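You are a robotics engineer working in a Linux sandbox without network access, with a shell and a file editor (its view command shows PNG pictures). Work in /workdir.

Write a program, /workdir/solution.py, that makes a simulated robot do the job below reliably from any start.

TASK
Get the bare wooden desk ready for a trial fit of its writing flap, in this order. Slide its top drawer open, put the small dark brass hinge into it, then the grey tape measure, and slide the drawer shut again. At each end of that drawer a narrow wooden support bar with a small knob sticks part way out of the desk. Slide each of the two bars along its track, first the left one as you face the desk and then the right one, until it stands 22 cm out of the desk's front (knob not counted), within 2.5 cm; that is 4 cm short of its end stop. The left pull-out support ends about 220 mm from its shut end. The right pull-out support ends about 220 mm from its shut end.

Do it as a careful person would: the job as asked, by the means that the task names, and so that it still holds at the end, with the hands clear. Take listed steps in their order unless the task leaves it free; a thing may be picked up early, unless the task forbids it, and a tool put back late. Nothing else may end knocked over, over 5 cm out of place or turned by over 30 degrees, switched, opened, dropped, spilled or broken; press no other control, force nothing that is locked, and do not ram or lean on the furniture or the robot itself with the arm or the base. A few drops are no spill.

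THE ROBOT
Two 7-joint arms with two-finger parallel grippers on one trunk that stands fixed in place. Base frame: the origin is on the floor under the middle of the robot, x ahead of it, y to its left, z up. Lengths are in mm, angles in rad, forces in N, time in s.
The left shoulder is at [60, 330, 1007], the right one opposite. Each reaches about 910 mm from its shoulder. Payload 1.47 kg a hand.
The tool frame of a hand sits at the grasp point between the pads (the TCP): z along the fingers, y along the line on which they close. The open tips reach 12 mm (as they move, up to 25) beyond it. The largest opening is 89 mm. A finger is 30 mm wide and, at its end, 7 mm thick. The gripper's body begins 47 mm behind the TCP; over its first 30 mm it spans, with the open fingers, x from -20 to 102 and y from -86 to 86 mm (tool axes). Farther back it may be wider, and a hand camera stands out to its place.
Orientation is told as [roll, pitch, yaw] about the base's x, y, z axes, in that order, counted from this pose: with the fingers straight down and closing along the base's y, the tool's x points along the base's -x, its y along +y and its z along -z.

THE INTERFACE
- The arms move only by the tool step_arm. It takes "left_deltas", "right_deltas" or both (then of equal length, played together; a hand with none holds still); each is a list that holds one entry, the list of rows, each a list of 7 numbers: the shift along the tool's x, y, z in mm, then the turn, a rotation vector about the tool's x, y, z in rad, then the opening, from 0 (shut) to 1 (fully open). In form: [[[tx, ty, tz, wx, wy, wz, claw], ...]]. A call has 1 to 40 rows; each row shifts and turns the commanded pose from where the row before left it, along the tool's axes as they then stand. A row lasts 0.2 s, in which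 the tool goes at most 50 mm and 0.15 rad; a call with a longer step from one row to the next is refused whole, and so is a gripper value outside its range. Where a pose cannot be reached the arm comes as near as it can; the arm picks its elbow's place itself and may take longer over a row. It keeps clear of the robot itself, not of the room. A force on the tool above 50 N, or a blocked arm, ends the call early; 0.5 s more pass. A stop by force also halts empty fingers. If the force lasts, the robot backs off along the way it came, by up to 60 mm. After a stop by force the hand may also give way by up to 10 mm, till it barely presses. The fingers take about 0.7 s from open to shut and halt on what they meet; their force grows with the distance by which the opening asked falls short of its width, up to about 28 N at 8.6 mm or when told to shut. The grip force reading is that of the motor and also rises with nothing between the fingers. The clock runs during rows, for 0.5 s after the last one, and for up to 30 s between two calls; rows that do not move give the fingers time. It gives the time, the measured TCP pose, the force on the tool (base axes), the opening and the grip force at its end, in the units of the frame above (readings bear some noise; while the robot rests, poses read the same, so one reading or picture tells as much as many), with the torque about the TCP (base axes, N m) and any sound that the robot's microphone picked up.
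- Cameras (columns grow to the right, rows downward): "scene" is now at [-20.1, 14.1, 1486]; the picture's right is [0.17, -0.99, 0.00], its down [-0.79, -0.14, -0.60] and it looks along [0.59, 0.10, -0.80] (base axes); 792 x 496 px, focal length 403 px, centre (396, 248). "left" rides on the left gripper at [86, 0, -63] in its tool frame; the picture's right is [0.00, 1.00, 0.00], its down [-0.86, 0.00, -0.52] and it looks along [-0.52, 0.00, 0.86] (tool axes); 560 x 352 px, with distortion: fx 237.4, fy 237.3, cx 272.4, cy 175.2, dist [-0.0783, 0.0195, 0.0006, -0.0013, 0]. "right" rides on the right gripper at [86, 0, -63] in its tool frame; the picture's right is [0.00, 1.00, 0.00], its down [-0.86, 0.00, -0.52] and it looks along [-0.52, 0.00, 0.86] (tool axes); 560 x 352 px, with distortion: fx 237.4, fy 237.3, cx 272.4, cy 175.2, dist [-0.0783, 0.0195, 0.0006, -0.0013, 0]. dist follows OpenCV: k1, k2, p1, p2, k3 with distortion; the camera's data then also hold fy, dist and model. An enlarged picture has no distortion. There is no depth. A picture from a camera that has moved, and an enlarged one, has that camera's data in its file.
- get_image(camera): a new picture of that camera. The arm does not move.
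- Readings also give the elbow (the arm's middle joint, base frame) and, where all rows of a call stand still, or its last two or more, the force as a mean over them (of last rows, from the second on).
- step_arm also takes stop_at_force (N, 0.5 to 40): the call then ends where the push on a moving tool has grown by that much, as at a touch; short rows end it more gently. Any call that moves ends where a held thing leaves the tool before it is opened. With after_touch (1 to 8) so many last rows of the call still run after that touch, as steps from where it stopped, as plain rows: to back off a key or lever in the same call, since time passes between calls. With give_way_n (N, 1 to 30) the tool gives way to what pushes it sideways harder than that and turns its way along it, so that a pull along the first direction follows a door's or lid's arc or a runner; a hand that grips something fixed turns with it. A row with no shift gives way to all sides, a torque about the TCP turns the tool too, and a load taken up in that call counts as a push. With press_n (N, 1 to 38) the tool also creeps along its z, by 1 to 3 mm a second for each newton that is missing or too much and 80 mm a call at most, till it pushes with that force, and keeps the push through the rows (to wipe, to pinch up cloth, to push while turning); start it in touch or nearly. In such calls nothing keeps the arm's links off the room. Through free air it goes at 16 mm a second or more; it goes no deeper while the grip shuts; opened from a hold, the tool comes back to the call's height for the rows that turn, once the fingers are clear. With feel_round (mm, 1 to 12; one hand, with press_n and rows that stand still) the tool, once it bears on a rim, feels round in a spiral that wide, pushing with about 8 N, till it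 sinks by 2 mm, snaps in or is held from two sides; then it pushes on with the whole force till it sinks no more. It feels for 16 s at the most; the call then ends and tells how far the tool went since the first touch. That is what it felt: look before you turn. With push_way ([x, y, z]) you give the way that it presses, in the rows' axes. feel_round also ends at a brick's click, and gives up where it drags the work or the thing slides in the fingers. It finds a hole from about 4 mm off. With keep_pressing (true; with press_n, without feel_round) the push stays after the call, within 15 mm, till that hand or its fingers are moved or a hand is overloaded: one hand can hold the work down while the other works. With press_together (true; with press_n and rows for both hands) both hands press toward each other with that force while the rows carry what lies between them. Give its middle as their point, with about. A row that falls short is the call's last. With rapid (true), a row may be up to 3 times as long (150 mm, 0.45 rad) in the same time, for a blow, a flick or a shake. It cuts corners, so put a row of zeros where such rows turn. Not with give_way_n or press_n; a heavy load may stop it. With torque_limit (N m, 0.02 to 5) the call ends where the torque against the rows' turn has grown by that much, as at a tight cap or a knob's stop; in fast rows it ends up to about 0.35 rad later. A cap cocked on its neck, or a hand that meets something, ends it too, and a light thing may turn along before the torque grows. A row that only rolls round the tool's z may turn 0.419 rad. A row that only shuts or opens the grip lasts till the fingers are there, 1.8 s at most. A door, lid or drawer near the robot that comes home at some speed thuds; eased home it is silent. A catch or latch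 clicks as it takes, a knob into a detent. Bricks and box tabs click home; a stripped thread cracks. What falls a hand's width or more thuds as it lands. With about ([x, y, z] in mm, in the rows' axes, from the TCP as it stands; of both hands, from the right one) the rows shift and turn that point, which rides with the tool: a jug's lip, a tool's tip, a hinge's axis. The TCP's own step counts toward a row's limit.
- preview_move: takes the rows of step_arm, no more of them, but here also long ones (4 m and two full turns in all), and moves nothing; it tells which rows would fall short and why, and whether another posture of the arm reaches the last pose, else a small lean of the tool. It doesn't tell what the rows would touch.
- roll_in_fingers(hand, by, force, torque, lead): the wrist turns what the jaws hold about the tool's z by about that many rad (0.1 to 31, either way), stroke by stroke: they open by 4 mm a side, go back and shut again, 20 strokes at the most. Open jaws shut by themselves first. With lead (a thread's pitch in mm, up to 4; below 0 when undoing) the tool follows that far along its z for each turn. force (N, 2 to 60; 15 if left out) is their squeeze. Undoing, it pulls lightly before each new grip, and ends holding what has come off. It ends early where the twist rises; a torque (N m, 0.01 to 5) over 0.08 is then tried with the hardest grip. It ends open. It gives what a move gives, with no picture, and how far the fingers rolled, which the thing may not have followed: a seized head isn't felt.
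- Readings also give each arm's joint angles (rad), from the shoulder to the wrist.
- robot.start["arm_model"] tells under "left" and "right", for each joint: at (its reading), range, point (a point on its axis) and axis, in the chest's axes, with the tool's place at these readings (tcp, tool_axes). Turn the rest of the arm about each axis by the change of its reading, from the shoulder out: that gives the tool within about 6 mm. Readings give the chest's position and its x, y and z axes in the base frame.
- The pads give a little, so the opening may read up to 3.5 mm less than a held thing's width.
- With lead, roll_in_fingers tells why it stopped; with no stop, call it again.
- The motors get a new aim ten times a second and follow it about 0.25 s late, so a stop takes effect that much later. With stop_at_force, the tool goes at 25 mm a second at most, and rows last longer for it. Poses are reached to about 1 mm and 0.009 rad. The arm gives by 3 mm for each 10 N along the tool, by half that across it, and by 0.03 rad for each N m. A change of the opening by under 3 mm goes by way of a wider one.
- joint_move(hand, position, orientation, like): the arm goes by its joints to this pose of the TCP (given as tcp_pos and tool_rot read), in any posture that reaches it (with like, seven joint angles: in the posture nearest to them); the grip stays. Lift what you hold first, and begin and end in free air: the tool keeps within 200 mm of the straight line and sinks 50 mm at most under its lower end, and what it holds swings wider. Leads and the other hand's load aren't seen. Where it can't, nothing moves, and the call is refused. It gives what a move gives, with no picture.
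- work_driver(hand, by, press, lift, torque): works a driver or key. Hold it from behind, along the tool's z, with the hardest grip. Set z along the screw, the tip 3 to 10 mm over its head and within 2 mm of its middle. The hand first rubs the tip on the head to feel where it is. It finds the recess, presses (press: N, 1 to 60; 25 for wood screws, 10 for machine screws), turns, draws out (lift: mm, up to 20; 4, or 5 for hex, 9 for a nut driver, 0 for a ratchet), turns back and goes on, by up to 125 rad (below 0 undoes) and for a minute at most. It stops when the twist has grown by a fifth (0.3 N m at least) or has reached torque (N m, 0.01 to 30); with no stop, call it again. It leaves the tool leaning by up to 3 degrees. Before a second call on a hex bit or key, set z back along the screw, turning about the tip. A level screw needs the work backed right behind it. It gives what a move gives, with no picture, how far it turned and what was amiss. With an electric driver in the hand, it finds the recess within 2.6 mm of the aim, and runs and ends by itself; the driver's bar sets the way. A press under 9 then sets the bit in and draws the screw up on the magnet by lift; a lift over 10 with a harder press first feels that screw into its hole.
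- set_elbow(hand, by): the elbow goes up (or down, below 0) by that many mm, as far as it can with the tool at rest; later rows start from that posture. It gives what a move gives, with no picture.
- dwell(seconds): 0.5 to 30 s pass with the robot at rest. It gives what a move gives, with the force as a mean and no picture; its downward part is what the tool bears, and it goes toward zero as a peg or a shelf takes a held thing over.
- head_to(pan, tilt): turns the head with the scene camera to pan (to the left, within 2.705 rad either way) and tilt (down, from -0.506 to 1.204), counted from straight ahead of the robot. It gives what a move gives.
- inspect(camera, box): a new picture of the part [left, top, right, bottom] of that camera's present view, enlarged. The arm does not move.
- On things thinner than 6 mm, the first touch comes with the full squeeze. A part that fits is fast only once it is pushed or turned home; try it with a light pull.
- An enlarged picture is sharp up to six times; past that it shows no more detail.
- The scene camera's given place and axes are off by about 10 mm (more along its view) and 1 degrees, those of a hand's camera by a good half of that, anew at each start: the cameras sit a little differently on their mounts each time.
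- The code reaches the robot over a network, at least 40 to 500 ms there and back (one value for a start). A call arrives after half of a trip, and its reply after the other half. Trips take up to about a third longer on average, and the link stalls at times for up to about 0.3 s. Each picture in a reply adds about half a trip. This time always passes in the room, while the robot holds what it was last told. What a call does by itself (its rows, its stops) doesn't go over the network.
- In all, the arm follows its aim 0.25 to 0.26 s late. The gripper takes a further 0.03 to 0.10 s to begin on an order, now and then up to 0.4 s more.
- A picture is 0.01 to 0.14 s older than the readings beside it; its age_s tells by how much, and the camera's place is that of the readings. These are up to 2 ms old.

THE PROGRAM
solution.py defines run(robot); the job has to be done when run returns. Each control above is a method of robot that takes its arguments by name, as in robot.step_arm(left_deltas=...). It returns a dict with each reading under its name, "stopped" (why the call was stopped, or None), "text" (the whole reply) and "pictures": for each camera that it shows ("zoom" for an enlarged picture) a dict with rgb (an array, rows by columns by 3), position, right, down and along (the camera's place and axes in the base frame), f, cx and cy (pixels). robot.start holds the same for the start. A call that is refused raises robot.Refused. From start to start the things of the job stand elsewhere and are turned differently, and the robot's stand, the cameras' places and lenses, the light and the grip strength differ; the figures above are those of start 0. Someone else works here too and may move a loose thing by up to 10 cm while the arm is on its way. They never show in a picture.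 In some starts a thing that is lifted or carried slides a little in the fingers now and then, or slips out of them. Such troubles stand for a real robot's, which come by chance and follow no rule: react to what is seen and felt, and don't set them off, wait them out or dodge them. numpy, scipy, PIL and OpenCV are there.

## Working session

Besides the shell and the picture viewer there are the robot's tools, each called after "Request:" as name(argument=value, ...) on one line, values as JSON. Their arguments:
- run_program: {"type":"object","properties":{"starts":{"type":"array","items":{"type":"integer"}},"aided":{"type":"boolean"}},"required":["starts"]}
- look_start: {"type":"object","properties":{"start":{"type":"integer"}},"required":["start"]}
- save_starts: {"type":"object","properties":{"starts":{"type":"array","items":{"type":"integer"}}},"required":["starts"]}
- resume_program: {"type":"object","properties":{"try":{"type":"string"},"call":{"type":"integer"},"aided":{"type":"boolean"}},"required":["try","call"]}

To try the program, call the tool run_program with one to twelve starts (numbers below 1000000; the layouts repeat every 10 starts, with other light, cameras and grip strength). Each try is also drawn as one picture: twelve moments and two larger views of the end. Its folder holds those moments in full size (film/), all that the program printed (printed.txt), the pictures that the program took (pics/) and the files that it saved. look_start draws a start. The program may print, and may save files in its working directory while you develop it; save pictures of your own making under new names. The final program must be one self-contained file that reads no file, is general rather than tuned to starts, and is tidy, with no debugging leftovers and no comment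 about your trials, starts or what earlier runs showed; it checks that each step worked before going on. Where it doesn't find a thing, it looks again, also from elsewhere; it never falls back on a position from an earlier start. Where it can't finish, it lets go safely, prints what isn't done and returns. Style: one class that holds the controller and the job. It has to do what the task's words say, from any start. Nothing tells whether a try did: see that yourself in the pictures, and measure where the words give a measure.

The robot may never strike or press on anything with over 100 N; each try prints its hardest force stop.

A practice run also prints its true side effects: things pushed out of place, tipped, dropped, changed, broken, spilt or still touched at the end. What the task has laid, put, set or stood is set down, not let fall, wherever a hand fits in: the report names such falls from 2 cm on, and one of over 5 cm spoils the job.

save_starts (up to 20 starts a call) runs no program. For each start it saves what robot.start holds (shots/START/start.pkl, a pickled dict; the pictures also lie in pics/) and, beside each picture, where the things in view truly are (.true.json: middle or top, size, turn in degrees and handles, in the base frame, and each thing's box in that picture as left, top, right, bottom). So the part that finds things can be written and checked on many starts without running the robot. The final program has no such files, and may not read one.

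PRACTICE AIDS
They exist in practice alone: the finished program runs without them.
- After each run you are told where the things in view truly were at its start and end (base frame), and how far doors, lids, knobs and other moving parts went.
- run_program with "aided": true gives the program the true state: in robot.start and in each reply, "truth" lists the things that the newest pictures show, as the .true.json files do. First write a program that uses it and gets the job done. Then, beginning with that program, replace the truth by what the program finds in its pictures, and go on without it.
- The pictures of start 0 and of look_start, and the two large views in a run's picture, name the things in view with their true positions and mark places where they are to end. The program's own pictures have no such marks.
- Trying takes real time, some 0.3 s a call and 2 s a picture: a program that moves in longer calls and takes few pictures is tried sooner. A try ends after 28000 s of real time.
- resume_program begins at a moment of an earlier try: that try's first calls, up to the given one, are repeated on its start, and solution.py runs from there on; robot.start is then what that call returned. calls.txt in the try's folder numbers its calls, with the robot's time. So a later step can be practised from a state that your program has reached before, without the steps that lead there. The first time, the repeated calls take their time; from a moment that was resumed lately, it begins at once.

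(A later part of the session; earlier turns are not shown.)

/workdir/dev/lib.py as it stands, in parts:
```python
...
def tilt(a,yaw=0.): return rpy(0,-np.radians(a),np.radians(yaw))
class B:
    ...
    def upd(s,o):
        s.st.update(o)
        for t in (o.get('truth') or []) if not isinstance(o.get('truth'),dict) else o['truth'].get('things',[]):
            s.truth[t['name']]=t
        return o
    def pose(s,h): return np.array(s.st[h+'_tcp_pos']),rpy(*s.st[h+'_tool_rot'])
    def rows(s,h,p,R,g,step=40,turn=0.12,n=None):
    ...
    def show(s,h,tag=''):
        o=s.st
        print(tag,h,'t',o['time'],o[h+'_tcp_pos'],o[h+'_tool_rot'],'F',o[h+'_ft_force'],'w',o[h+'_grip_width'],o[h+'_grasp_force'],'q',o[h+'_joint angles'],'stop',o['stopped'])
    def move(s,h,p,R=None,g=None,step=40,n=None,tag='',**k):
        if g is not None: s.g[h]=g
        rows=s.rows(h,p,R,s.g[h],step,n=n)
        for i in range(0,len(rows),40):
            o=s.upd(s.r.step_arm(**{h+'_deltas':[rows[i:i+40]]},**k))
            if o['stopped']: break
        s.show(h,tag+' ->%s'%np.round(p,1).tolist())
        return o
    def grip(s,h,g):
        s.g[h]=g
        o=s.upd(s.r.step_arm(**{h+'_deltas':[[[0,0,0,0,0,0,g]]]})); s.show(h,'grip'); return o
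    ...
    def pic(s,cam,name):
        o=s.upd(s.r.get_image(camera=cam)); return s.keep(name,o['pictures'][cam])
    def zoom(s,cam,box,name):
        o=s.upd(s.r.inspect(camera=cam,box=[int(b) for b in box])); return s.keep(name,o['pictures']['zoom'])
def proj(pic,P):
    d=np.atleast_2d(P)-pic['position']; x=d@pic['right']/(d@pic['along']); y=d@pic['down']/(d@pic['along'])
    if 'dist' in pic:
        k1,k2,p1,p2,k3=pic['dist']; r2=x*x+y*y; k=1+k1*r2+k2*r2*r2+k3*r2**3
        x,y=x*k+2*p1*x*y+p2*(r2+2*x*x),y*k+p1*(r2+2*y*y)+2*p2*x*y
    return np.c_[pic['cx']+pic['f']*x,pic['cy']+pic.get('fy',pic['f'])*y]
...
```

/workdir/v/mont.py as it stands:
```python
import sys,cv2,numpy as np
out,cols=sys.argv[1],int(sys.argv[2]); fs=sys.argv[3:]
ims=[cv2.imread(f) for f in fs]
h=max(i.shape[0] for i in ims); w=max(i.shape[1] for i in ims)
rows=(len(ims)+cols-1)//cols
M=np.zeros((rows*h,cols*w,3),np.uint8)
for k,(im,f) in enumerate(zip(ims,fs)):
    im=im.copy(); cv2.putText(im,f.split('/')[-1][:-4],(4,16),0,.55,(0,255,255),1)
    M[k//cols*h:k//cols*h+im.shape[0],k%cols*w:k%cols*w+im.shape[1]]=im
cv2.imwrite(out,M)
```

Request:
run_program(starts=[0], aided=true)

```text
start 0: the program ran to its end; ended at 14 s after 8 calls; force stops 0; side effects: none; picture: runs/004_start0/film.png
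truly, at the start (base frame, mm): top desk drawer middle [811.0, 212.0, 670.0], slid to 0.0 (shut 0.0, open 300.0); brass hinge middle [720.0, 302.0, 762.0], turned 180.0 degrees; tape measure middle [730.0, 212.0, 793.0], turned -180.0 degrees; left pull-out support middle [749.0, 600.0, 686.0], slid to 100.0 (shut 0.0, open 260.0); right pull-out support middle [749.0, -176.0, 686.0], slid to 100.0 (shut 0.0, open 260.0); dusty shelf board middle [745.0, 12.0, 764.0], turned -89.0 degrees
truly, at the end (base frame, mm): top desk drawer middle [811.0, 212.0, 670.0], slid to 0.0 (shut 0.0, open 300.0); brass hinge middle [720.0, 302.0, 762.0], turned 180.0 degrees; tape measure middle [730.0, 212.0, 793.0], turned -180.0 degrees; left pull-out support middle [749.0, 600.0, 686.0], slid to 100.0 (shut 0.0, open 260.0); right pull-out support middle [749.0, -176.0, 686.0], slid to 100.0 (shut 0.0, open 260.0)
truly, parts that move: top desk drawer slides from 0 (shut) to 300 (open) mm: 0 at the start, 0 to 0 on the way, 0 at the end; left pull-out support slides from 0 (shut) to 260 (open) mm: 100 at the start, 100 to 100 on the way, 100 at the end; right pull-out support slides from 0 (shut) to 260 (open) mm: 100 at the start, 100 to 100 on the way, 100 at the end
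-out support', 'centre': [749.0, -176.0, 686.0], 'handles': [[522.0, -176.0, 690.0]], 'moves': 'slides', 'axis': [-1.0, 0.0, 0.0], 'now': 100.0, 'shut_open': [0.0, 260.0]}], 'pictures': {}} 0.5338516235351562
{'stopped': None, 'text': 'left hand would fall short: row 1, 2, 3 (row 1: joint 7 at its end (1 is at the shoulder); short by 38.0 mm and 0.035 rad; another posture of the arm reaches the last pose)', 'left hand would fall short': 'row 1, 2, 3 (row 1: joint 7 at its end (1 is at the shoulder); short by 38.0 mm and 0.035 rad; another posture of the arm reaches the last pose)', 'truth': [{'name': 'top desk drawer', 'centre': [811.0, 212.0, 670.0], 'handles': [[618.0, 2.0, 686.0], [618.0, 422.0, 686.0]], 'moves': 'slides', 'axis': [-1.0, 0.0, 0.0], 'now': 0.0, 'shut_open': [0.0, 300.0]}, {'name': 'brass hinge', 'centre': [720.0, 302.0, 762.0], 'size': [24.0, 50.0, 5.0], 'yaw': 180.0, 'tilt': 0, 'foot_top_z': [760.0, 765.0]}, {'name': 'tape measure', 'centre': [730.0, 212.0, 793.0], 'size': [72.0, 32.0, 67.0], 'yaw': -180.0, 'tilt': 1, 'foot_top_z': [760.0, 827.0]}, {'name': 'left pull-out support', 'centre': [749.0, 600.0, 686.0], 'handles': [[522.0, 600.0, 690.0]], 'moves': 'slides', 'axis': [-1.0, 0.0, 0.0], 'now': 100.0, 'shut_open': [0.0, 260.0]}, {'name': 'right pull-out support', 'centre': [749.0, -176.0, 686.0], 'handles': [[522.0, -176.0, 690.0]], 'moves': 'slides', 'axis': [-1.0, 0.0, 0.0], 'now': 100.0, 'shut_open': [0.0, 260.0]}], 'pictures': {}} 0.7313647270202637
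{'stopped': None, 'text': 'every row is in reach', 'every row is in reach': '', 'truth': [{'name': 'top desk drawer', 'centre': [811.0, 212.0, 670.0], 'handles': [[618.0, 2.0, 686.0], [618.0, 422.0, 686.0]], 'moves': 'slides', 'axis': [-1.0, 0.0, 0.0], 'now': 0.0, 'shut_open': [0.0, 300.0]}, {'name': 'brass hinge', 'centre': [720.0, 302.0, 762.0], 'size': [24.0, 50.0, 5.0], 'yaw': 180.0, 'tilt': 0, 'foot_top_z': [760.0, 765.0]}, {'name': 'tape measure', 'centre': [730.0, 212.0, 793.0], 'size': [72.0, 32.0, 67.0], 'yaw': -180.0, 'tilt': 1, 'foot_top_z': [760.0, 827.0]}, {'name': 'left pull-out support', 'centre': [749.0, 600.0, 686.0], 'handles': [[522.0, 600.0, 690.0]], 'moves': 'slides', 'axis': [-1.0, 0.0, 0.0], 'now': 100.0, 'shut_open': [0.0, 260.0]}, {'name': 'right pull-out support', 'centre': [749.0, -176.0, 686.0], 'handles': [[522.0, -176.0, 690.0]], 'moves': 'slides', 'axis': [-1.0, 0.0, 0.0], 'now': 100.0, 'shut_open': [0.0, 260.0]}], 'pictures': {}} 0.27628421783447266
```

```bash
cd /workdir; sed "s/'truth'.*'pictures'//" runs/004_start0/printed.txt | cut -c1-420; cat runs/004_start0/calls.txt
```

```text
 ->[350, 330, 1050] left t 1.0 [350.7, 330.7, 1049.8] [0.0, -0.004, 0.0] F [0.0, 0.4, -0.3] w 88.7 0.0 q [-0.876, -0.84, 0.581, 2.351, 0.424, 1.539, 2.665] stop None
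jm left t 7.8 [350.3, 330.3, 1050.0] [0.0, 0.002, -0.002] F [-0.6, -0.3, 0.3] w 88.7 0.1 q [0.948, -0.873, -0.62, 2.342, -0.461, 1.571, -2.623] stop None
time: 7.8
left_tcp_pos: [350.3, 330.3, 1050.0]
left_tool_rot: [0.0, 0.002, -0.002]
left_ft_force: [-0.6, -0.3, 0.3]
left_moment: [-0.03, 0.02, -0.01]
left_grip_width: 88.7
left_grasp_force: 0.1
left_joint angles: [0.948, -0.873, -0.62, 2.342, -0.461, 1.571, -2.623]
left_elbow: [-30.7, 506.6, 1226.2] 5.050140619277954
 ->[350, -330, 1050] right t 11.0 [350.0, -329.6, 1049.6] [0.0, 0.0, 0.0] F [0.3, -0.1, 0.2] w 88.6 0.1 q [0.344, -0.677, -0.246, 2.372, -0.154, 1.433, -2.969] stop None
jm right t 13.3 [349.9, -329.4, 1050.0] [0.0, -0.001, -0.001] F [-0.3, 0.1, 0.0] w 88.6 0.1 q [0.93, -0.867, -0.609, 2.347, -0.452, 1.56, -2.63] stop None
time: 13.3
left_tcp_pos: [350.4, 330.1, 1050.1]
left_tool_rot: [0.0, 0.002, 0.0]
left_ft_force: [0.4, -0.3, -0.2]
left_moment: [0.05, 0.07, 0.01]
left_grip_width: 88.7
left_grasp_force: 0.0
left_joint angles: [0.948, -0.873, -0.62, 2.342, -0.461, 1.569, -2.621]
left_elbow: [-30.7, 506.6, 1226.2]
rig 1.8247382640838623
{'stopped': None, 'text': 'every row is in reach', 'every row is in reach': '', : {}} 1.0107903480529785
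{'stopped': None, 'text': 'left hand would fall short: row 2 (row 2: joint 7 at its end (1 is at the shoulder); short by 68.0 mm and 0.0 rad; no clear posture reaches the last pose from here; it does with the tool turned by [0.0, -0.524, 0.0] rad about the base axes)', 'left hand would fall short': 'row 2 (row 2: joint 7 at its end (1 is at the shoulder); short by 68.0 mm and 0.0 rad; no clear posture reaches the las
{'stopped': None, 'text': 'left hand would fall short: row 1, 2, 3 (row 1: joint 7 at its end (1 is at the shoulder); short by 38.0 mm and 0.035 rad; another posture of the arm reaches the last pose)', 'left hand would fall short': 'row 1, 2, 3 (row 1: joint 7 at its end (1 is at the shoulder); short by 38.0 mm and 0.035 rad; another posture of the arm reaches the last pose)', : {}} 0.7313647270202637
{'stopped': None, 'text': 'every row is in reach', 'every row is in reach': '', : {}} 0.27628421783447266
1 1.0 s step_arm
2 7.8 s joint_move
3 11.0 s step_arm
4 13.3 s joint_move
5 13.5 s preview_move
6 13.7 s preview_move
7 13.8 s preview_move
8 14.0 s preview_move
```

```bash
cd /workdir; cat > dev/kin.py <<'E'
import sys; sys.path.insert(0,'dev')
from lib import *
np.set_printoptions(precision=3,suppress=True,linewidth=200)
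M=pickle.load(open('/workdir/shots/0/start.pkl','rb'))['arm_model']
def rod(a,t):
    K=np.array([[0,-a[2],a[1]],[a[2],0,-a[0]],[-a[1],a[0],0]]); return np.eye(3)+np.sin(t)*K+(1-np.cos(t))*K@K
def fk(h,q):
    m=M[h]; R=np.eye(3); t=np.array([0,0,1007.]); P=[];A=[]
    for p,a,q0,qi in zip(m['point'],m['axis'],m['at'],q):
        p=np.array(p);a=np.array(a)/np.linalg.norm(a)
        P.append(R@p+t);A.append(R@a)
        S=rod(a,qi-q0); t=t+R@(p-S@p); R=R@S
    tcp=R@m['tcp']+t; T=R@np.array(m['tool_axes']).T
    P=np.array(P);A=np.array(A)
    J=np.vstack([np.cross(A,tcp-P).T/1000,A.T])
    return tcp,T,J,P
def ik(h,q,p,R,it=20):
    lo,hi=np.array(M[h]['range']).T; q=np.array(q,float)
    for _ in range(it):
        tcp,T,J,_=fk(h,q)
        e=np.r_[(p-tcp)/1000,Rot.from_matrix(R@T.T).as_rotvec()]
        if np.abs(e).max()<2e-4: break
        J=J.copy()
        for k in range(3):
            dq=J.T@np.linalg.solve(J@J.T+1e-5*np.eye(6),e)
            bad=((q+dq>hi)&(dq>0))|((q+dq<lo)&(dq<0))
            if not bad.any(): break
            J[:,bad]=0
        dq*=min(1,.3/np.abs(dq).max()); q=np.clip(q+dq,lo,hi)
    return q,np.linalg.norm(e[:3])*1000+np.linalg.norm(e[3:])*200
def follow(h,q,poses):
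    lo,hi=np.array(M[h]['range']).T
    out=[];worst=0;mar=9
    p0,Ra,_,_=fk(h,q)
    for p,R in poses:
        p=np.array(p,float); w=Rot.from_matrix(Ra.T@R).as_rotvec(); n=int(max(np.linalg.norm(p-p0)/20,np.linalg.norm(w)/.07))+1
        for i in range(1,n+1):
            q,e=ik(h,q,p0+(p-p0)*i/n,Ra@Rot.from_rotvec(w*i/n).as_matrix()); worst=max(worst,e); mar=min(mar,(q-lo).min(),(hi-q).min())
        out.append(q); p0,Ra=p,R
    return np.array(out),worst,mar
if __name__=='__main__':
    q=[0.613,-0.833,-0.815,2.384,-0.574,1.431,-3.061]; print(fk('left',q)[:2])
    print(follow('left',q,[([438,202,746],tilt(45)),([368,380,776],tilt(45)),([438,272,806],tilt(0)),([618,82,886],tilt(25)),([668,82,886],tilt(0))]))
    q=pickle.load(open('shots/3/start.pkl','rb'))['left_joint angles']; print(q)
    print(follow('left',q,[([458,132,826],tilt(45)),([538,132,686],tilt(45)),([562,202,692],tilt(45)),([362,202,692],tilt(45)),([338,202,746],tilt(45)),([418,92,936],tilt(0)),([488,-8,936],tilt(0)),([488,-8,673],tilt(0))]))
E
python3 dev/kin.py
```

```text
(array([ 350.561,  478.425, 1000.365]), array([[-1.   ,  0.003, -0.001],
       [ 0.003,  1.   , -0.001],
       [ 0.001, -0.001, -1.   ]]))
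(array([[ 1.039,  0.267, -0.58 ,  2.633, -2.636,  0.467, -0.011],
       [ 0.916, -0.678, -1.664,  2.938, -3.002,  0.406, -1.106],
       [ 1.07 ,  0.891, -1.318,  2.082, -2.113, -1.074, -0.781],
       [ 1.085,  1.144, -1.388,  1.274, -1.966, -1.102, -0.157],
       [ 0.521,  1.302, -0.767,  0.487, -2.401, -1.448,  0.188]]), np.float64(105.84576107208416), np.float64(0.02748174994289654))
[0.061, 0.192, 0.278, 1.836, -0.058, 1.121, -2.784]
(array([[ 0.075,  0.041,  0.439,  2.575, -2.03 ,  0.413, -0.709],
       [ 0.07 ,  0.667,  0.375,  2.229, -2.414,  0.662, -0.515],
       [-0.067,  0.637,  0.328,  2.229, -2.609,  0.568, -0.459],
       [ 0.021,  0.4  ,  0.5  ,  2.832, -2.531,  0.922, -0.181],
       [ 0.021,  0.035,  0.607,  2.948, -2.38 ,  0.67 , -0.182],
       [ 0.579, -0.096,  0.008,  2.241,  0.001,  0.997, -2.556],
       [ 0.627,  0.277,  0.047,  1.781, -0.014,  1.084, -2.463],
       [ 0.639,  0.754,  0.029,  1.894, -0.041,  0.494, -2.445]]), np.float64(0.06085913825727428), np.float64(0.21124161637689864))
```

```bash
cd /workdir; cat > dev/e4.py <<'E'
def tipz(w): return 12+np.sqrt(55**2-(35.465-(89-w)/2)**2)-42.04
def run(robot):
    b=B(robot); h='left'
    b.move('right',[350,-430,1000],tilt(0))
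    b.move(h,[350,330,1050],tilt(0))
    b.upd(robot.joint_move(hand=h,position=[350,330,1050],orientation=[0,0,0],like=[1.0,-0.7,-0.9,2.3,-0.6,1.4,-2.7]))
    def hinge(): 
        b.pic(h,'tmp'); t=b.truth['brass hinge']; print('   hinge',t['centre'],t['yaw'],t['tilt'],t['size'],t['foot_top_z']); return np.array(t['centre'])+[10,0,0]
    for k,a in enumerate((0,15,30)):
        c=np.array(b.truth['brass hinge']['centre'])+[10,0,0]
        R=tilt(a)
        def tcp(c,w,z): # lower corner near knuckle
            off=R@[15*min(1,a/15)*0.6,0,tipz(w)]; low=(R@[15,0,tipz(w)])[2]
            return np.array([c[0]-(R@[15*min(1,a/15)*0.6,0,tipz(50)])[0],c[1],z-low])
        b.move(h,tcp(c,66,850),R,g=66/89); c=hinge()
        b.move(h,tcp(c,66,770),R); c=hinge()
        b.move(h,tcp(c,66,752),R,stop_at_force=3,step=2,tag='touch')
        p,S=b.pose(h); print('table at',(p+S@[15,0,tipz(b.st[h+'_grip_width'])])[2])
        b.move(h,p+[0,0,2.0],R,g=54/89,n=2)
        b.grip(h,0); b.pic(h,f'g{k}'); hinge()
        p,S=b.pose(h)
        b.move(h,p+[0,0,40],R,step=10); b.pic(h,f'u{k}'); hinge()
        u,v=proj(b.pic('scene','tmp'),b.pose(h)[0])[0]; b.zoom('scene',[u-66,v-41,u+66,v+41],f's{k}')
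        b.upd(robot.dwell(seconds=3)); b.show(h); hinge()
        b.move(h,p+[0,0,6],R,step=10)
        b.move(h,p+[0,0,-6],R,stop_at_force=3,step=2,tag='down')
        b.grip(h,66/89)
        b.move(h,p+[0,0,80],R); hinge()
E
cat dev/lib.py dev/e4.py > solution.py
```

```text
(no output)
```

Request:
run_program(starts=[3], aided=true)

```text
start 3: the program ran to its end; ended at 72 s after 66 calls; force stops 0; side effects: none; picture: runs/005_start3/film.png
truly, at the start (base frame, mm): top desk drawer middle [761.0, -8.0, 670.0], slid to 0.0 (shut 0.0, open 300.0); brass hinge middle [671.0, 82.0, 762.0], turned 180.0 degrees; tape measure middle [680.0, -8.0, 793.0], turned 180.0 degrees; left pull-out support middle [699.0, 380.0, 686.0], slid to 100.0 (shut 0.0, open 260.0); right pull-out support middle [699.0, -396.0, 686.0], slid to 100.0 (shut 0.0, open 260.0); steel parts dish middle [695.0, 242.0, 781.0], turned 180.0 degrees; dusty shelf board middle [695.0, -208.0, 764.0], turned -89.0 degrees; yellow buffing cloth middle [916.0, -355.0, 1061.0]; small wooden knob middle [869.0, 61.0, 770.0], turned 180.0 degrees; dyed sample board middle [910.0, 262.0, 1067.0], turned -87.0 degrees; small wooden knob middle [889.0, 1.0, 770.0], turned 180.0 degrees; small wooden knob middle [868.0, -59.0, 770.0], turned 180.0 degrees
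truly, at the end (base frame, mm): top desk drawer middle [761.0, -8.0, 670.0], slid to 0.0 (shut 0.0, open 300.0); brass hinge middle [671.0, 81.0, 762.0], turned 180.0 degrees; tape measure middle [680.0, -8.0, 793.0], turned 180.0 degrees; left pull-out support middle [699.0, 380.0, 686.0], slid to 100.0 (shut 0.0, open 260.0); right pull-out support middle [699.0, -396.0, 686.0], slid to 100.0 (shut 0.0, open 260.0); steel parts dish middle [695.0, 242.0, 781.0], turned 180.0 degrees; small wooden knob middle [869.0, 61.0, 770.0], turned 180.0 degrees; small wooden knob middle [889.0, 1.0, 770.0], turned 180.0 degrees; small wooden knob middle [868.0, -59.0, 770.0], turned 180.0 degrees; dusty shelf board middle [695.0, -208.0, 764.0], turned -89.0 degrees; dyed sample board middle [910.0, 262.0, 1067.0], turned -87.0 degrees; second desk drawer middle [759.0, -8.0, 525.0], slid to 0.0 (shut 0.0, open 300.0); stripped maple desk middle [810.0, -8.0, 530.0], turned -90.0 degrees
truly, parts that move: top desk drawer slides from 0 (shut) to 300 (open) mm: 0 at the start, 0 to 0 on the way, 0 at the end; left pull-out support slides from 0 (shut) to 260 (open) mm: 100 at the start, 100 to 100 on the way, 100 at the end; right pull-out support slides from 0 (shut) to 260 (open) mm: 100 at the start, 100 to 100 on the way, 100 at the end; second desk drawer slides from 0 (shut) to 300 (open) mm: 0 at the start, 0 to 0 on the way, 0 at the end; third desk drawer slides from 0 (shut) to 300 (open) mm: 0 at the start, 0 to 0 on the way, 0 at the end
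 66.0 0.1 q [0.89, 0.56, -0.524, 1.854, 0.079, 0.318, -2.71] stop None
   hinge [671.0, 82.0, 762.0] 180.0 0 [24.0, 50.0, 5.0] [760.0, 765.0]
 ->[677.5, 82.0, 794.4] left t 53.5 [677.6, 81.6, 793.3] [-0.002, -0.517, 0.002] F [0.0, -0.5, -0.4] w 66.0 0.0 q [0.808, 0.712, -0.426, 1.848, 0.096, 0.173, -2.691] stop None
   hinge [671.0, 82.0, 762.0] 180.0 0 [24.0, 50.0, 5.0] [760.0, 765.0]
touch ->[677.5, 82.0, 776.4] left t 55.9 [678.0, 81.1, 784.5] [0.0, -0.525, 0.0] F [0.5, 0.2, 0.8] w 66.0 0.1 q [0.806, 0.735, -0.422, 1.848, 0.094, 0.147, -2.683] stop stopped in row 7 (left hand): the force on the tool changed by as much as was asked; the commanded pose now lies on the row's line, as far along as the tool got
table at 760.138853419419
 ->[678.0, 81.1, 786.5] left t 57.0 [677.1, 81.6, 786.7] [0.0, -0.525, 0.0] F [0.4, 0.0, 0.5] w 53.7 0.0 q [0.808, 0.728, -0.424, 1.852, 0.093, 0.148, -2.683] stop None
grip left t 58.6 [677.3, 81.4, 787.5] [0.0, -0.525, 0.0] F [-0.2, -0.3, 2.1] w 50.1 27.8 q [0.81, 0.728, -0.426, 1.852, 0.091, 0.148, -2.681] stop None
   hinge [671.0, 81.0, 763.0] 180.0 0 [24.0, 50.0, 5.0] [760.0, 765.0]
 ->[677.3, 81.4, 827.5] left t 60.8 [677.5, 82.1, 826.4] [0.0, -0.525, 0.0] F [-0.3, 0.4, -0.7] w 50.1 27.4 q [0.829, 0.642, -0.452, 1.861, 0.056, 0.223, -2.672] stop None
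   hinge [671.0, 82.0, 802.0] 180.0 0 [24.0, 50.0, 5.0] [799.0, 804.0]
 left t 65.8 [677.6, 81.8, 826.4] [0.0, -0.525, 0.0] F [0.5, 0.4, -0.1] w 50.1 27.5 q [0.829, 0.642, -0.452, 1.859, 0.056, 0.223, -2.672] stop None
   hinge [671.0, 82.0, 801.0] 180.0 0 [24.0, 50.0, 5.0] [799.0, 804.0]
 ->[677.3, 81.4, 793.5] left t 67.6 [677.2, 81.0, 793.4] [0.0, -0.527, 0.0] F [-0.9, 0.0, -0.5] w 50.1 27.3 q [0.805, 0.71, -0.422, 1.855, 0.058, 0.159, -2.656] stop None
down ->[677.3, 81.4, 781.5] left t 69.4 [677.3, 81.4, 787.4] [0.0, -0.517, 0.0] F [0.0, -0.1, 0.3] w 50.1 27.7 q [0.789, 0.721, -0.407, 1.847, 0.056, 0.162, -2.658] stop stopped in row 6 (left hand): the force on the tool changed by as much as was asked; the commanded pose now lies on the row's line, as far along as the tool got
grip left t 70.7 [677.3, 81.4, 787.4] [0.0, -0.517, 0.0] F [-0.1, 1.0, 0.1] w 66.1 0.0 q [0.789, 0.721, -0.407, 1.847, 0.056, 0.162, -2.658] stop None
 ->[677.3, 81.4, 867.5] left t 72.0 [676.0, 81.0, 867.4] [-0.002, -0.522, -0.002] F [0.3, -0.2, 0.3] w 66.1 0.1 q [0.826, 0.552, -0.452, 1.854, -0.012, 0.311, -2.644] stop None
   hinge [671.0, 81.0, 762.0] 180.0 0 [24.0, 50.0, 5.0] [760.0, 765.0]
```

```bash
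cd /workdir/runs/005_start3; grep -E "table|^grip|hinge" printed.txt | cut -c1-130 | head -22; python3 - <<'E'
import cv2
for k in range(3):
    cv2.imwrite(f's{k}r.png',cv2.resize(cv2.imread(f's{k}.png'),(560,352)))
E
python3 ../../v/mont.py ../../v/b.png 3 g?.png u?.png s?r.png
```

```text
   hinge [671.0, 82.0, 762.0] 180.0 0 [24.0, 50.0, 5.0] [760.0, 765.0]
   hinge [671.0, 82.0, 762.0] 180.0 0 [24.0, 50.0, 5.0] [760.0, 765.0]
table at 760.2206788635176
grip left t 15.8 [680.0, 81.6, 783.0] [0.0, -0.001, 0.0] F [0.4, 0.1, 2.7] w 50.1 27.6 q [0.745, 0.991, -0.588, 1.222, 0.552, 1.08
   hinge [670.0, 81.0, 763.0] 180.0 0 [24.0, 50.0, 5.0] [760.0, 765.0]
   hinge [671.0, 81.0, 802.0] 180.0 0 [24.0, 50.0, 5.0] [799.0, 804.0]
   hinge [671.0, 81.0, 802.0] 180.0 0 [24.0, 50.0, 5.0] [799.0, 804.0]
grip left t 27.8 [679.8, 81.7, 783.1] [0.0, 0.003, 0.0] F [-0.2, -0.1, -0.4] w 66.4 0.1 q [0.726, 0.984, -0.559, 1.216, 0.522, 1.0
   hinge [670.0, 82.0, 762.0] 180.0 0 [24.0, 50.0, 5.0] [760.0, 765.0]
   hinge [670.0, 82.0, 762.0] 180.0 0 [24.0, 50.0, 5.0] [760.0, 765.0]
   hinge [670.0, 82.0, 762.0] 180.0 0 [24.0, 50.0, 5.0] [760.0, 765.0]
table at 760.4277434350914
grip left t 37.0 [683.8, 81.3, 786.2] [0.0, -0.26, 0.0] F [0.3, 0.4, 2.3] w 49.9 27.5 q [0.71, 0.789, -0.377, 1.576, 0.269, 0.592,
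   hinge [670.0, 81.0, 763.0] 180.0 0 [24.0, 50.0, 5.0] [760.0, 765.0]
   hinge [670.0, 81.0, 801.0] 180.0 0 [24.0, 50.0, 5.0] [799.0, 804.0]
   hinge [670.0, 81.0, 801.0] 180.0 0 [24.0, 50.0, 5.0] [799.0, 804.0]
grip left t 48.9 [683.3, 81.3, 786.3] [0.0, -0.265, 0.0] F [-0.2, -0.5, -0.1] w 66.0 0.0 q [0.696, 0.78, -0.358, 1.588, 0.239, 0.5
   hinge [671.0, 82.0, 762.0] 180.0 0 [24.0, 50.0, 5.0] [760.0, 765.0]
   hinge [671.0, 82.0, 762.0] 180.0 0 [24.0, 50.0, 5.0] [760.0, 765.0]
   hinge [671.0, 82.0, 762.0] 180.0 0 [24.0, 50.0, 5.0] [760.0, 765.0]
table at 760.138853419419
grip left t 58.6 [677.3, 81.4, 787.5] [0.0, -0.525, 0.0] F [-0.2, -0.3, 2.1] w 50.1 27.8 q [0.81, 0.728, -0.426, 1.852, 0.091, 0.1
```

View /workdir/v/b.png

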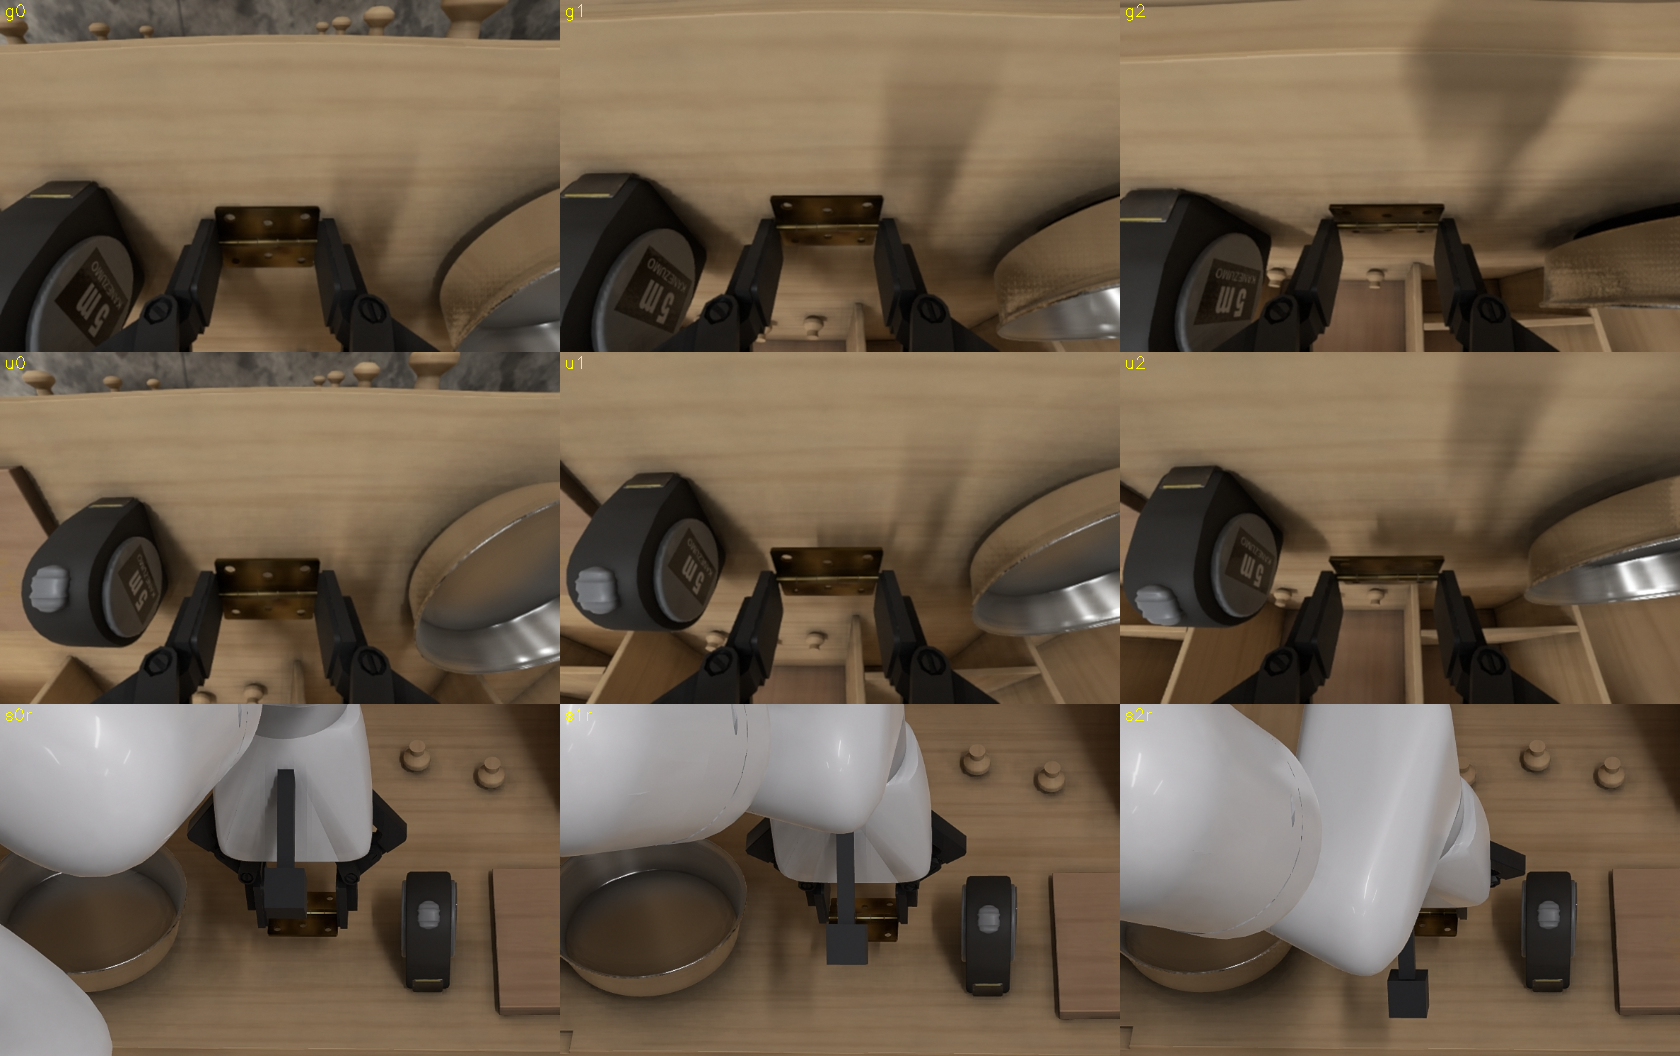

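```bash
cd /workdir; cat > dev/post.py <<'E'
from kin import *
h='left'
ready=np.array([330,330,1050.])
P={}
for name,seed in dict(out9=[.95,-.87,-.62,2.34,-.46,1.57,-2.62],out14=[1.6,-1.0,-1.1,2.34,-.75,1.57,-2.5],in4=[-.45,-.75,.3,2.34,.2,1.45,2.9],in9=[-.95,-.87,.62,2.34,.46,1.57,2.62]).items():
    q,e=ik(h,seed,ready,tilt(0),50); P[name]=q; print(name,q,e,fk(h,q)[3][3])
def row(poses):
    s=''
    for n,q in P.items():
        Q,w,m=follow(h,q,poses); s+=' %5.2f'%(m if w<1 else -min(w,99))
    return s
print('bars'); 
for fx in (570,660,750):
  for y in (50,200,300,400,500,600,720):
    print(fx,y,' | '.join(row([([fx-190,y,900],tilt(0)),([fx-170,y,740],tilt(a)),([fx-130,y,698],tilt(a)),([fx-250,y,698],tilt(a)),([fx-280,y,730],tilt(a)),([fx-280,y,900],tilt(0)),(ready,tilt(0))]) for a in (20,35,50)))
print('items')
for fx in (590,690,740):
  for y in (-50,100,250,330,400,480):
    print(fx,y,' | '.join(row([([fx+40,y,900],tilt(a)),([fx+92,y,785],tilt(a)),([fx+92,y,830],tilt(a)),([fx-60,y,830],tilt(a)),([fx-60,y,665],tilt(a)),([fx-60,y,900],tilt(a)),(ready,tilt(0))]) for a in (5,15,25,35)))
E
cd dev; sed -i "s#sys.path.insert(0,'dev')#sys.path.insert(0,'/workdir/dev')#" kin.py; time python3 post.py
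```

```text
out9 [ 0.92  -0.937 -0.574  2.387 -0.453  1.603 -2.603] 0.00152635441474631 [ -44.485  514.331 1216.002]
out14 [ 1.255 -1.142 -0.687  2.356 -0.63   1.775 -2.363] 0.051245065829474426 [  14.253  577.487 1165.853]
in4 [-0.44  -0.771  0.3    2.411  0.208  1.48   2.901] 0.0015436490185350659 [ -85.465  244.339 1252.107]
in9 [-0.92  -0.937  0.574  2.387  0.453  1.603  2.603] 0.0015176758188470705 [ -44.478  145.66  1215.994]
bars
570 50  -84.46  0.00 -99.00 -99.00 |   0.44 -84.30 -68.58 -68.59 |   0.42 -84.41 -68.41 -68.49
570 200  -99.00  0.14 -81.47  0.01 |   0.06  0.08 -99.00  0.01 |   0.01  0.01 -99.00  0.01
570 300   0.01  0.00 -73.65  0.09 |   0.00  0.01 -18.11  0.07 |  -38.06 -39.45 -99.00  0.00
570 400   0.02  0.05  0.17  0.02 |   0.05  0.02  0.00  0.03 |   0.01  0.00 -99.00  0.00
570 500   0.01  0.05  0.15 -99.00 |   0.13 -8.84  0.10  0.14 |   0.00  0.00  0.06  0.11
570 600  -99.00 -99.00  0.19 -86.42 |  -66.19 -66.09  0.19  0.41 |  -73.17 -73.16  0.19  0.39
570 720  -99.00 -99.00  0.19  0.48 |  -99.00 -99.00  0.19  0.48 |  -99.00 -99.00  0.19  0.48
660 50  -88.86  0.00  0.00  0.00 |  -76.06  0.00 -40.93 -32.13 |  -76.13  0.00 -89.58 -75.22
660 200  -97.00  0.39 -69.15  0.04 |  -97.16  0.34 -99.00 -42.29 |  -96.08  0.23 -99.00 -25.21
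660 300  -99.00  0.33  0.00  0.24 |  -84.20  0.24 -99.00  0.03 |  -99.00  0.00 -39.33 -21.92
660 400  -99.00  0.35 -99.00 -99.00 |   0.04  0.28 -99.00 -86.75 |  -99.00  0.01  0.12 -99.00
660 500   0.01  0.23 -78.69 -96.10 |  -99.00  0.17 -30.22 -78.98 |  -31.62  0.08  0.17 -95.70
660 600   0.00  0.04  0.18 -91.30 |   0.00  0.00  0.18 -91.31 |  -64.33 -24.53  0.18 -91.31
660 720  -99.00 -99.00  0.19  0.48 |  -99.00 -99.00  0.19  0.48 |  -99.00 -99.00  0.19  0.48
750 50   0.01  0.06  0.00  0.00 |  -91.99  0.00  0.00  0.00 |  -74.25  0.00  0.00  0.00
750 200   0.00  0.55  0.00  0.01 |  -90.85  0.56 -99.00 -99.00 |  -91.47  0.35 -99.00 -99.00
750 300   0.12  0.61  0.00  0.08 |   0.13  0.53  0.00  0.12 |   0.09  0.11  0.00  0.00
750 400   0.01  0.44  0.01  0.00 |   0.12  0.39  0.01 -99.00 |   0.01  0.11 -72.87 -72.85
750 500   0.01  0.26  0.17  0.00 |  -99.00  0.22  0.17 -73.86 |  -99.00  0.17 -73.79 -74.07
750 600   0.00  0.07  0.17  0.01 |   0.00  0.05  0.17 -95.22 |   0.00  0.02  0.17 -76.76
750 720  -99.00 -99.00  0.18  0.31 |  -99.00 -99.00  0.18  0.31 |  -99.00 -99.00  0.18  0.31
items
590 -50   0.23 -73.45 -99.00 -99.00 |   0.32 -71.66 -75.77 -99.00 |   0.44  0.00 -99.00 -99.00 |   0.48  0.00 -99.00 -99.00
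590 100   0.00  0.18  0.00  0.00 |   0.00  0.24  0.00  0.02 |  -81.50  0.26  0.00  0.02 |  -94.22  0.26 -29.06  0.08
590 250   0.10  0.58  0.00  0.06 |   0.00  0.65  0.00  0.11 |  -74.71  0.64  0.00  0.14 |  -98.34  0.59 -99.00  0.00
590 330   0.08  0.50  0.00  0.08 |   0.08  0.62  0.01  0.08 |   0.18  0.62  0.01  0.18 |  -99.00  0.54 -25.75 -99.00
590 400   0.06  0.40  0.00  0.10 |   0.11  0.50  0.00 -89.45 |   0.14  0.57  0.00 -75.40 |   0.00  0.58 -99.00 -99.00
590 480   0.02  0.25  0.02  0.00 |   0.06  0.34  0.08  0.00 |   0.11  0.43  0.17  0.00 |   0.23  0.44 -88.63 -88.77
690 -50  -99.00 -99.00 -99.00 -99.00 |  -40.90 -99.00 -99.00 -99.00 |  -6.32 -99.00 -99.00 -99.00 |   0.37 -99.00 -99.00 -99.00
690 100  -20.50 -63.78 -84.22 -76.75 |   0.00  0.01 -44.01 -43.48 |   0.00  0.10  0.00  0.00 |  -80.09  0.15  0.00  0.10
690 250   0.10  0.18  0.00  0.03 |   0.11  0.38  0.00  0.10 |   0.13  0.49  0.00  0.14 |  -57.22  0.56  0.00  0.18
690 330   0.07  0.25  0.00  0.07 |   0.09  0.42  0.00  0.09 |   0.07  0.58  0.00  0.07 |   0.13  0.62  0.01  0.13
690 400   0.04  0.14  0.00  0.12 |   0.10  0.31  0.00  0.09 |   0.14  0.45  0.00  0.12 |   0.17  0.58  0.00 -99.00
690 480  -16.96 -30.89  0.00  0.00 |   0.05  0.15  0.01  0.00 |   0.12  0.28  0.07  0.00 |   0.16  0.40  0.16 -86.33
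740 -50  -99.00 -99.00 -99.00 -99.00 |  -99.00 -99.00 -99.00 -99.00 |  -54.40 -99.00 -99.00 -99.00 |  -46.43 -99.00 -99.00 -99.00
740 100  -99.00 -80.80 -99.00 -99.00 |  -42.12 -66.75 -97.22 -95.41 |   0.00 -32.47 -89.57 -75.55 |  -74.27  0.03  0.00  0.00
740 250  -34.60 -35.66 -34.98 -34.96 |   0.04  0.11  0.00  0.02 |   0.10  0.33  0.00  0.14 |   0.15  0.42  0.00  0.14
740 330  -40.43 -31.18 -40.44 -40.44 |   0.07  0.23  0.00  0.07 |   0.10  0.43  0.01  0.10 |   0.03  0.59  0.01  0.03
740 400  -33.53 -33.64 -62.52 -33.82 |   0.04  0.11  0.00  0.07 |   0.14  0.31  0.00 -99.00 |   0.13  0.47  0.01  0.13
740 480  -79.53 -57.24 -98.51 -58.54 |  -40.68 -51.01 -99.00 -99.00 |   0.05  0.14  0.05  0.00 |   0.14  0.28  0.12  0.00/workdir/dev/kin.py:29: RuntimeWarning: divide by zero encountered in scalar divide
  dq*=min(1,.3/np.abs(dq).max()); q=np.clip(q+dq,lo,hi)

real	0m48.534s
user	0m48.549s
sys	0m0.072s
```

```bash
cd /workdir/dev; cat > post.py <<'E'
from kin import *
import warnings; warnings.simplefilter('ignore')
h='left'
Z=np.diag([-1.,-1,1])
def tb(a): return tilt(a)@Z
ready=np.array([330,330,1050.])
P={}
for name,seed in dict(up=[0,-.72,0,2.4,0,1.45,0],out5=[.5,-.77,-.33,2.4,-.23,1.5,.27],out9=[.95,-.87,-.62,2.34,-.46,1.57,.52]).items():
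    q,e=ik(h,seed,ready,tb(0),50); P[name]=q; print(name,q,e,fk(h,q)[3][3])
def row(poses):
    s=''
    for n,q in P.items():
        Q,w,m=follow(h,q,poses); s+=' %6.2f'%(m if w<1 else -min(w,99))
    return s
print('bars'); 
for fx in (570,660,750):
  for y in (50,200,300,400,500,600,720):
    print(fx,'%4d'%y,' | '.join(row([([fx-190,y,850],tb(30)),([fx-170,y,740],tb(a)),([fx-130,y,698],tb(a)),([fx-250,y,698],tb(a)),([fx-280,y,730],tb(a)),([fx-280,y,900],tb(20)),(ready,tb(0))]) for a in (25,35,45)))
print('items')
for fx in (590,690,740):
  for y in (-50,100,250,330,400,480):
    print(fx,'%4d'%y,' | '.join(row([([fx+40,y,900],tb(a)),([fx+92,y,785],tb(a)),([fx+92,y,830],tb(a)),([fx-100,y,830],tb(a)),([fx-100,y,665],tb(a)),([fx-100,y,900],tb(a)),(ready,tb(0))]) for a in (5,15,25,35)))
E
time python3 post.py
```

```text
up [ 0.    -0.726  0.     2.417  0.     1.45   0.   ] 0.025087343241602653 [ -95.249  329.992 1260.917]
out5 [ 0.494 -0.782 -0.334  2.409 -0.234  1.489  0.272] 0.02690852321343089 [ -82.725  426.351 1249.739]
out9 [ 0.92  -0.937 -0.574  2.387 -0.453  1.603  0.539] 0.0015036220941035486 [ -44.502  514.223 1216.089]
bars
570   50    0.34   0.38   0.41 |    0.31   0.37   0.26 |    0.29   0.23   0.11
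570  200  -12.07   0.01   0.02 |   -7.65   0.01   0.00 |   -9.39  -7.95   0.00
570  300    0.00   0.00   0.01 |  -23.85 -24.98   0.01 |  -99.00 -99.00 -29.30
570  400    0.01   0.01   0.08 |  -99.00   0.00   0.08 |  -26.52 -26.70   0.01
570  500    0.06   0.01   0.14 |    0.02   0.03   0.09 |    0.03   0.05   0.00
570  600    0.31   0.20   0.44 |    0.28   0.08   0.40 |    0.26   0.26   0.26
570  720    0.47   0.54   0.43 |    0.51   0.54   0.32 |    0.51   0.54   0.19
660   50    0.52   0.52   0.55 |    0.52   0.44   0.22 |    0.44   0.25   0.05
660  200    0.18   0.23   0.25 |    0.13   0.21   0.02 |    0.09   0.11   0.00
660  300    0.09   0.17   0.17 |    0.06   0.04   0.03 |    0.05   0.02   0.00
660  400    0.10   0.13   0.00 |    0.06   0.06   0.00 |    0.02   0.02   0.01
660  500    0.26   0.24   0.37 |    0.23   0.24   0.22 |    0.18   0.17   0.16
660  600    0.51   0.34   0.57 |    0.51   0.39   0.57 |    0.44   0.45   0.44
660  720    0.59   0.60   0.54 |    0.59   0.62   0.45 |    0.53   0.62   0.34
750   50    0.63   0.64   0.66 |    0.63   0.64   0.66 |    0.44   0.12   0.63
750  200    0.50   0.49   0.29 |    0.48   0.47   0.36 |    0.26   0.41   0.36
750  300    0.40   0.39   0.17 |  -21.32   0.32 -22.45 |  -14.11   0.27 -33.08
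750  400    0.44   0.41   0.46 |    0.40   0.39   0.45 |    0.20   0.30 -92.39
750  500    0.57   0.17   0.61 |    0.53   0.28   0.57 |    0.31   0.37   0.00
750  600    0.63   0.31   0.68 |    0.63   0.38   0.68 |    0.43   0.49   0.58
750  720    0.67   0.51   0.57 |    0.67   0.57   0.51 |    0.62   0.66   0.42
items
590  -50    0.73   0.74   0.77 |    0.71   0.72   0.75 |    0.67   0.68   0.72 |    0.62   0.64   0.69
590  100    0.72   0.73   0.76 |    0.68   0.69   0.24 |    0.61   0.63   0.19 |    0.46   0.22   0.10
590  250    0.70   0.71   0.39 |    0.58   0.57   0.35 |    0.48   0.15   0.37 |    0.05   0.35   0.06
590  330    0.68   0.69   0.43 |    0.54   0.54   0.03 |    0.42   0.42   0.42 |    0.31   0.17   0.23
590  400    0.70   0.72   0.52 |    0.57   0.58   0.29 |    0.47   0.46   0.16 |  -99.00   0.38   0.00
590  480    0.71   0.72   0.64 |    0.65   0.66   0.54 |    0.55   0.55   0.59 |    0.26   0.44   0.50
690  -50  -99.00 -99.00 -99.00 |  -78.93 -85.23 -99.00 |   -6.34  -6.37  -6.34 |    0.70   0.71   0.16
690  100  -39.30 -39.31 -17.50 |    0.74   0.75   0.33 |    0.71   0.73   0.29 |    0.46   0.70   0.29
690  250    0.74   0.75   0.42 |    0.73   0.74   0.41 |    0.69   0.71   0.26 |    0.63   0.35   0.16
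690  330    0.74   0.75   0.24 |    0.73   0.74   0.37 |    0.68   0.70   0.27 |    0.60   0.62   0.23
690  400    0.74   0.75   0.33 |    0.73   0.74   0.46 |    0.69   0.70   0.33 |    0.63   0.52   0.28
690  480    0.70   0.68   0.36 |    0.73   0.74   0.57 |    0.70   0.71   0.43 |    0.64   0.63   0.47
740  -50  -99.00 -99.00 -99.00 |  -99.00 -99.00 -99.00 |  -60.38 -56.79 -75.15 |  -31.77 -32.43 -43.52
740  100  -99.00 -99.00 -99.00 |  -39.86 -35.59 -73.12 |    0.73   0.75   0.32 |    0.70   0.73   0.32
740  250  -71.00 -70.68 -50.30 |    0.74   0.75   0.42 |    0.73   0.74   0.18 |    0.68   0.72   0.19
740  330  -40.00 -45.05 -30.01 |    0.74   0.75   0.19 |    0.73   0.74   0.24 |    0.68   0.70   0.20
740  400  -94.46 -75.01 -58.76 |    0.74   0.75   0.28 |    0.73   0.74   0.30 |    0.68   0.66   0.25
740  480  -94.25 -83.03 -48.40 |   -9.33 -99.00 -99.00 |    0.73   0.74   0.44 |    0.69   0.69   0.36
real	0m26.768s
user	0m26.849s
sys	0m0.064s
```

```bash
cd /workdir; cat >> dev/lib.py <<'E'
def tb(a,yaw=0.): return tilt(a,yaw)@np.diag([-1.,-1,1])
def prev(b,h,poses):
    p,R=b.pose(h); rows=[]
    for q,S in poses:
        q=np.array(q,float); rows.append([*map(float,R.T@(q-p)),*map(float,Rot.from_matrix(R.T@S).as_rotvec()),1.0]); p,R=q,S
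    return b.r.preview_move(**{h+'_deltas':[rows]})['text']
E
cat > dev/e5.py <<'E'
def run(robot):
    b=B(robot); h='left'
    b.move('right',[330,-330,1050],tilt(0))
    b.move(h,[330,330,1050],tilt(0))
    for like in ([0,-.72,0,2.4,0,1.45,0],[.95,-.87,-.62,2.34,-.46,1.57,.52]):
        b.upd(robot.joint_move(hand=h,position=[330,330,1050],orientation=[0,0,np.pi],like=like)); b.show(h)
        for fx in (570,660,750):
            for y in (120,200,300,380,500):
                s=''
                for a in (30,45):
                    t=prev(b,h,[([fx-190,y,850],tb(30)),([fx-170,y,740],tb(a)),([fx-130,y,698],tb(a)),([fx-250,y,698],tb(a)),([fx-280,y,730],tb(a)),([fx-280,y,900],tb(20)),([330,330,1050],tb(0))])
                    s+=' | '+('ok' if 'every' in t else t[27:130])
                print(fx,y,s)
E
cat dev/lib.py dev/e5.py > solution.py
```

```text
(no output)
```

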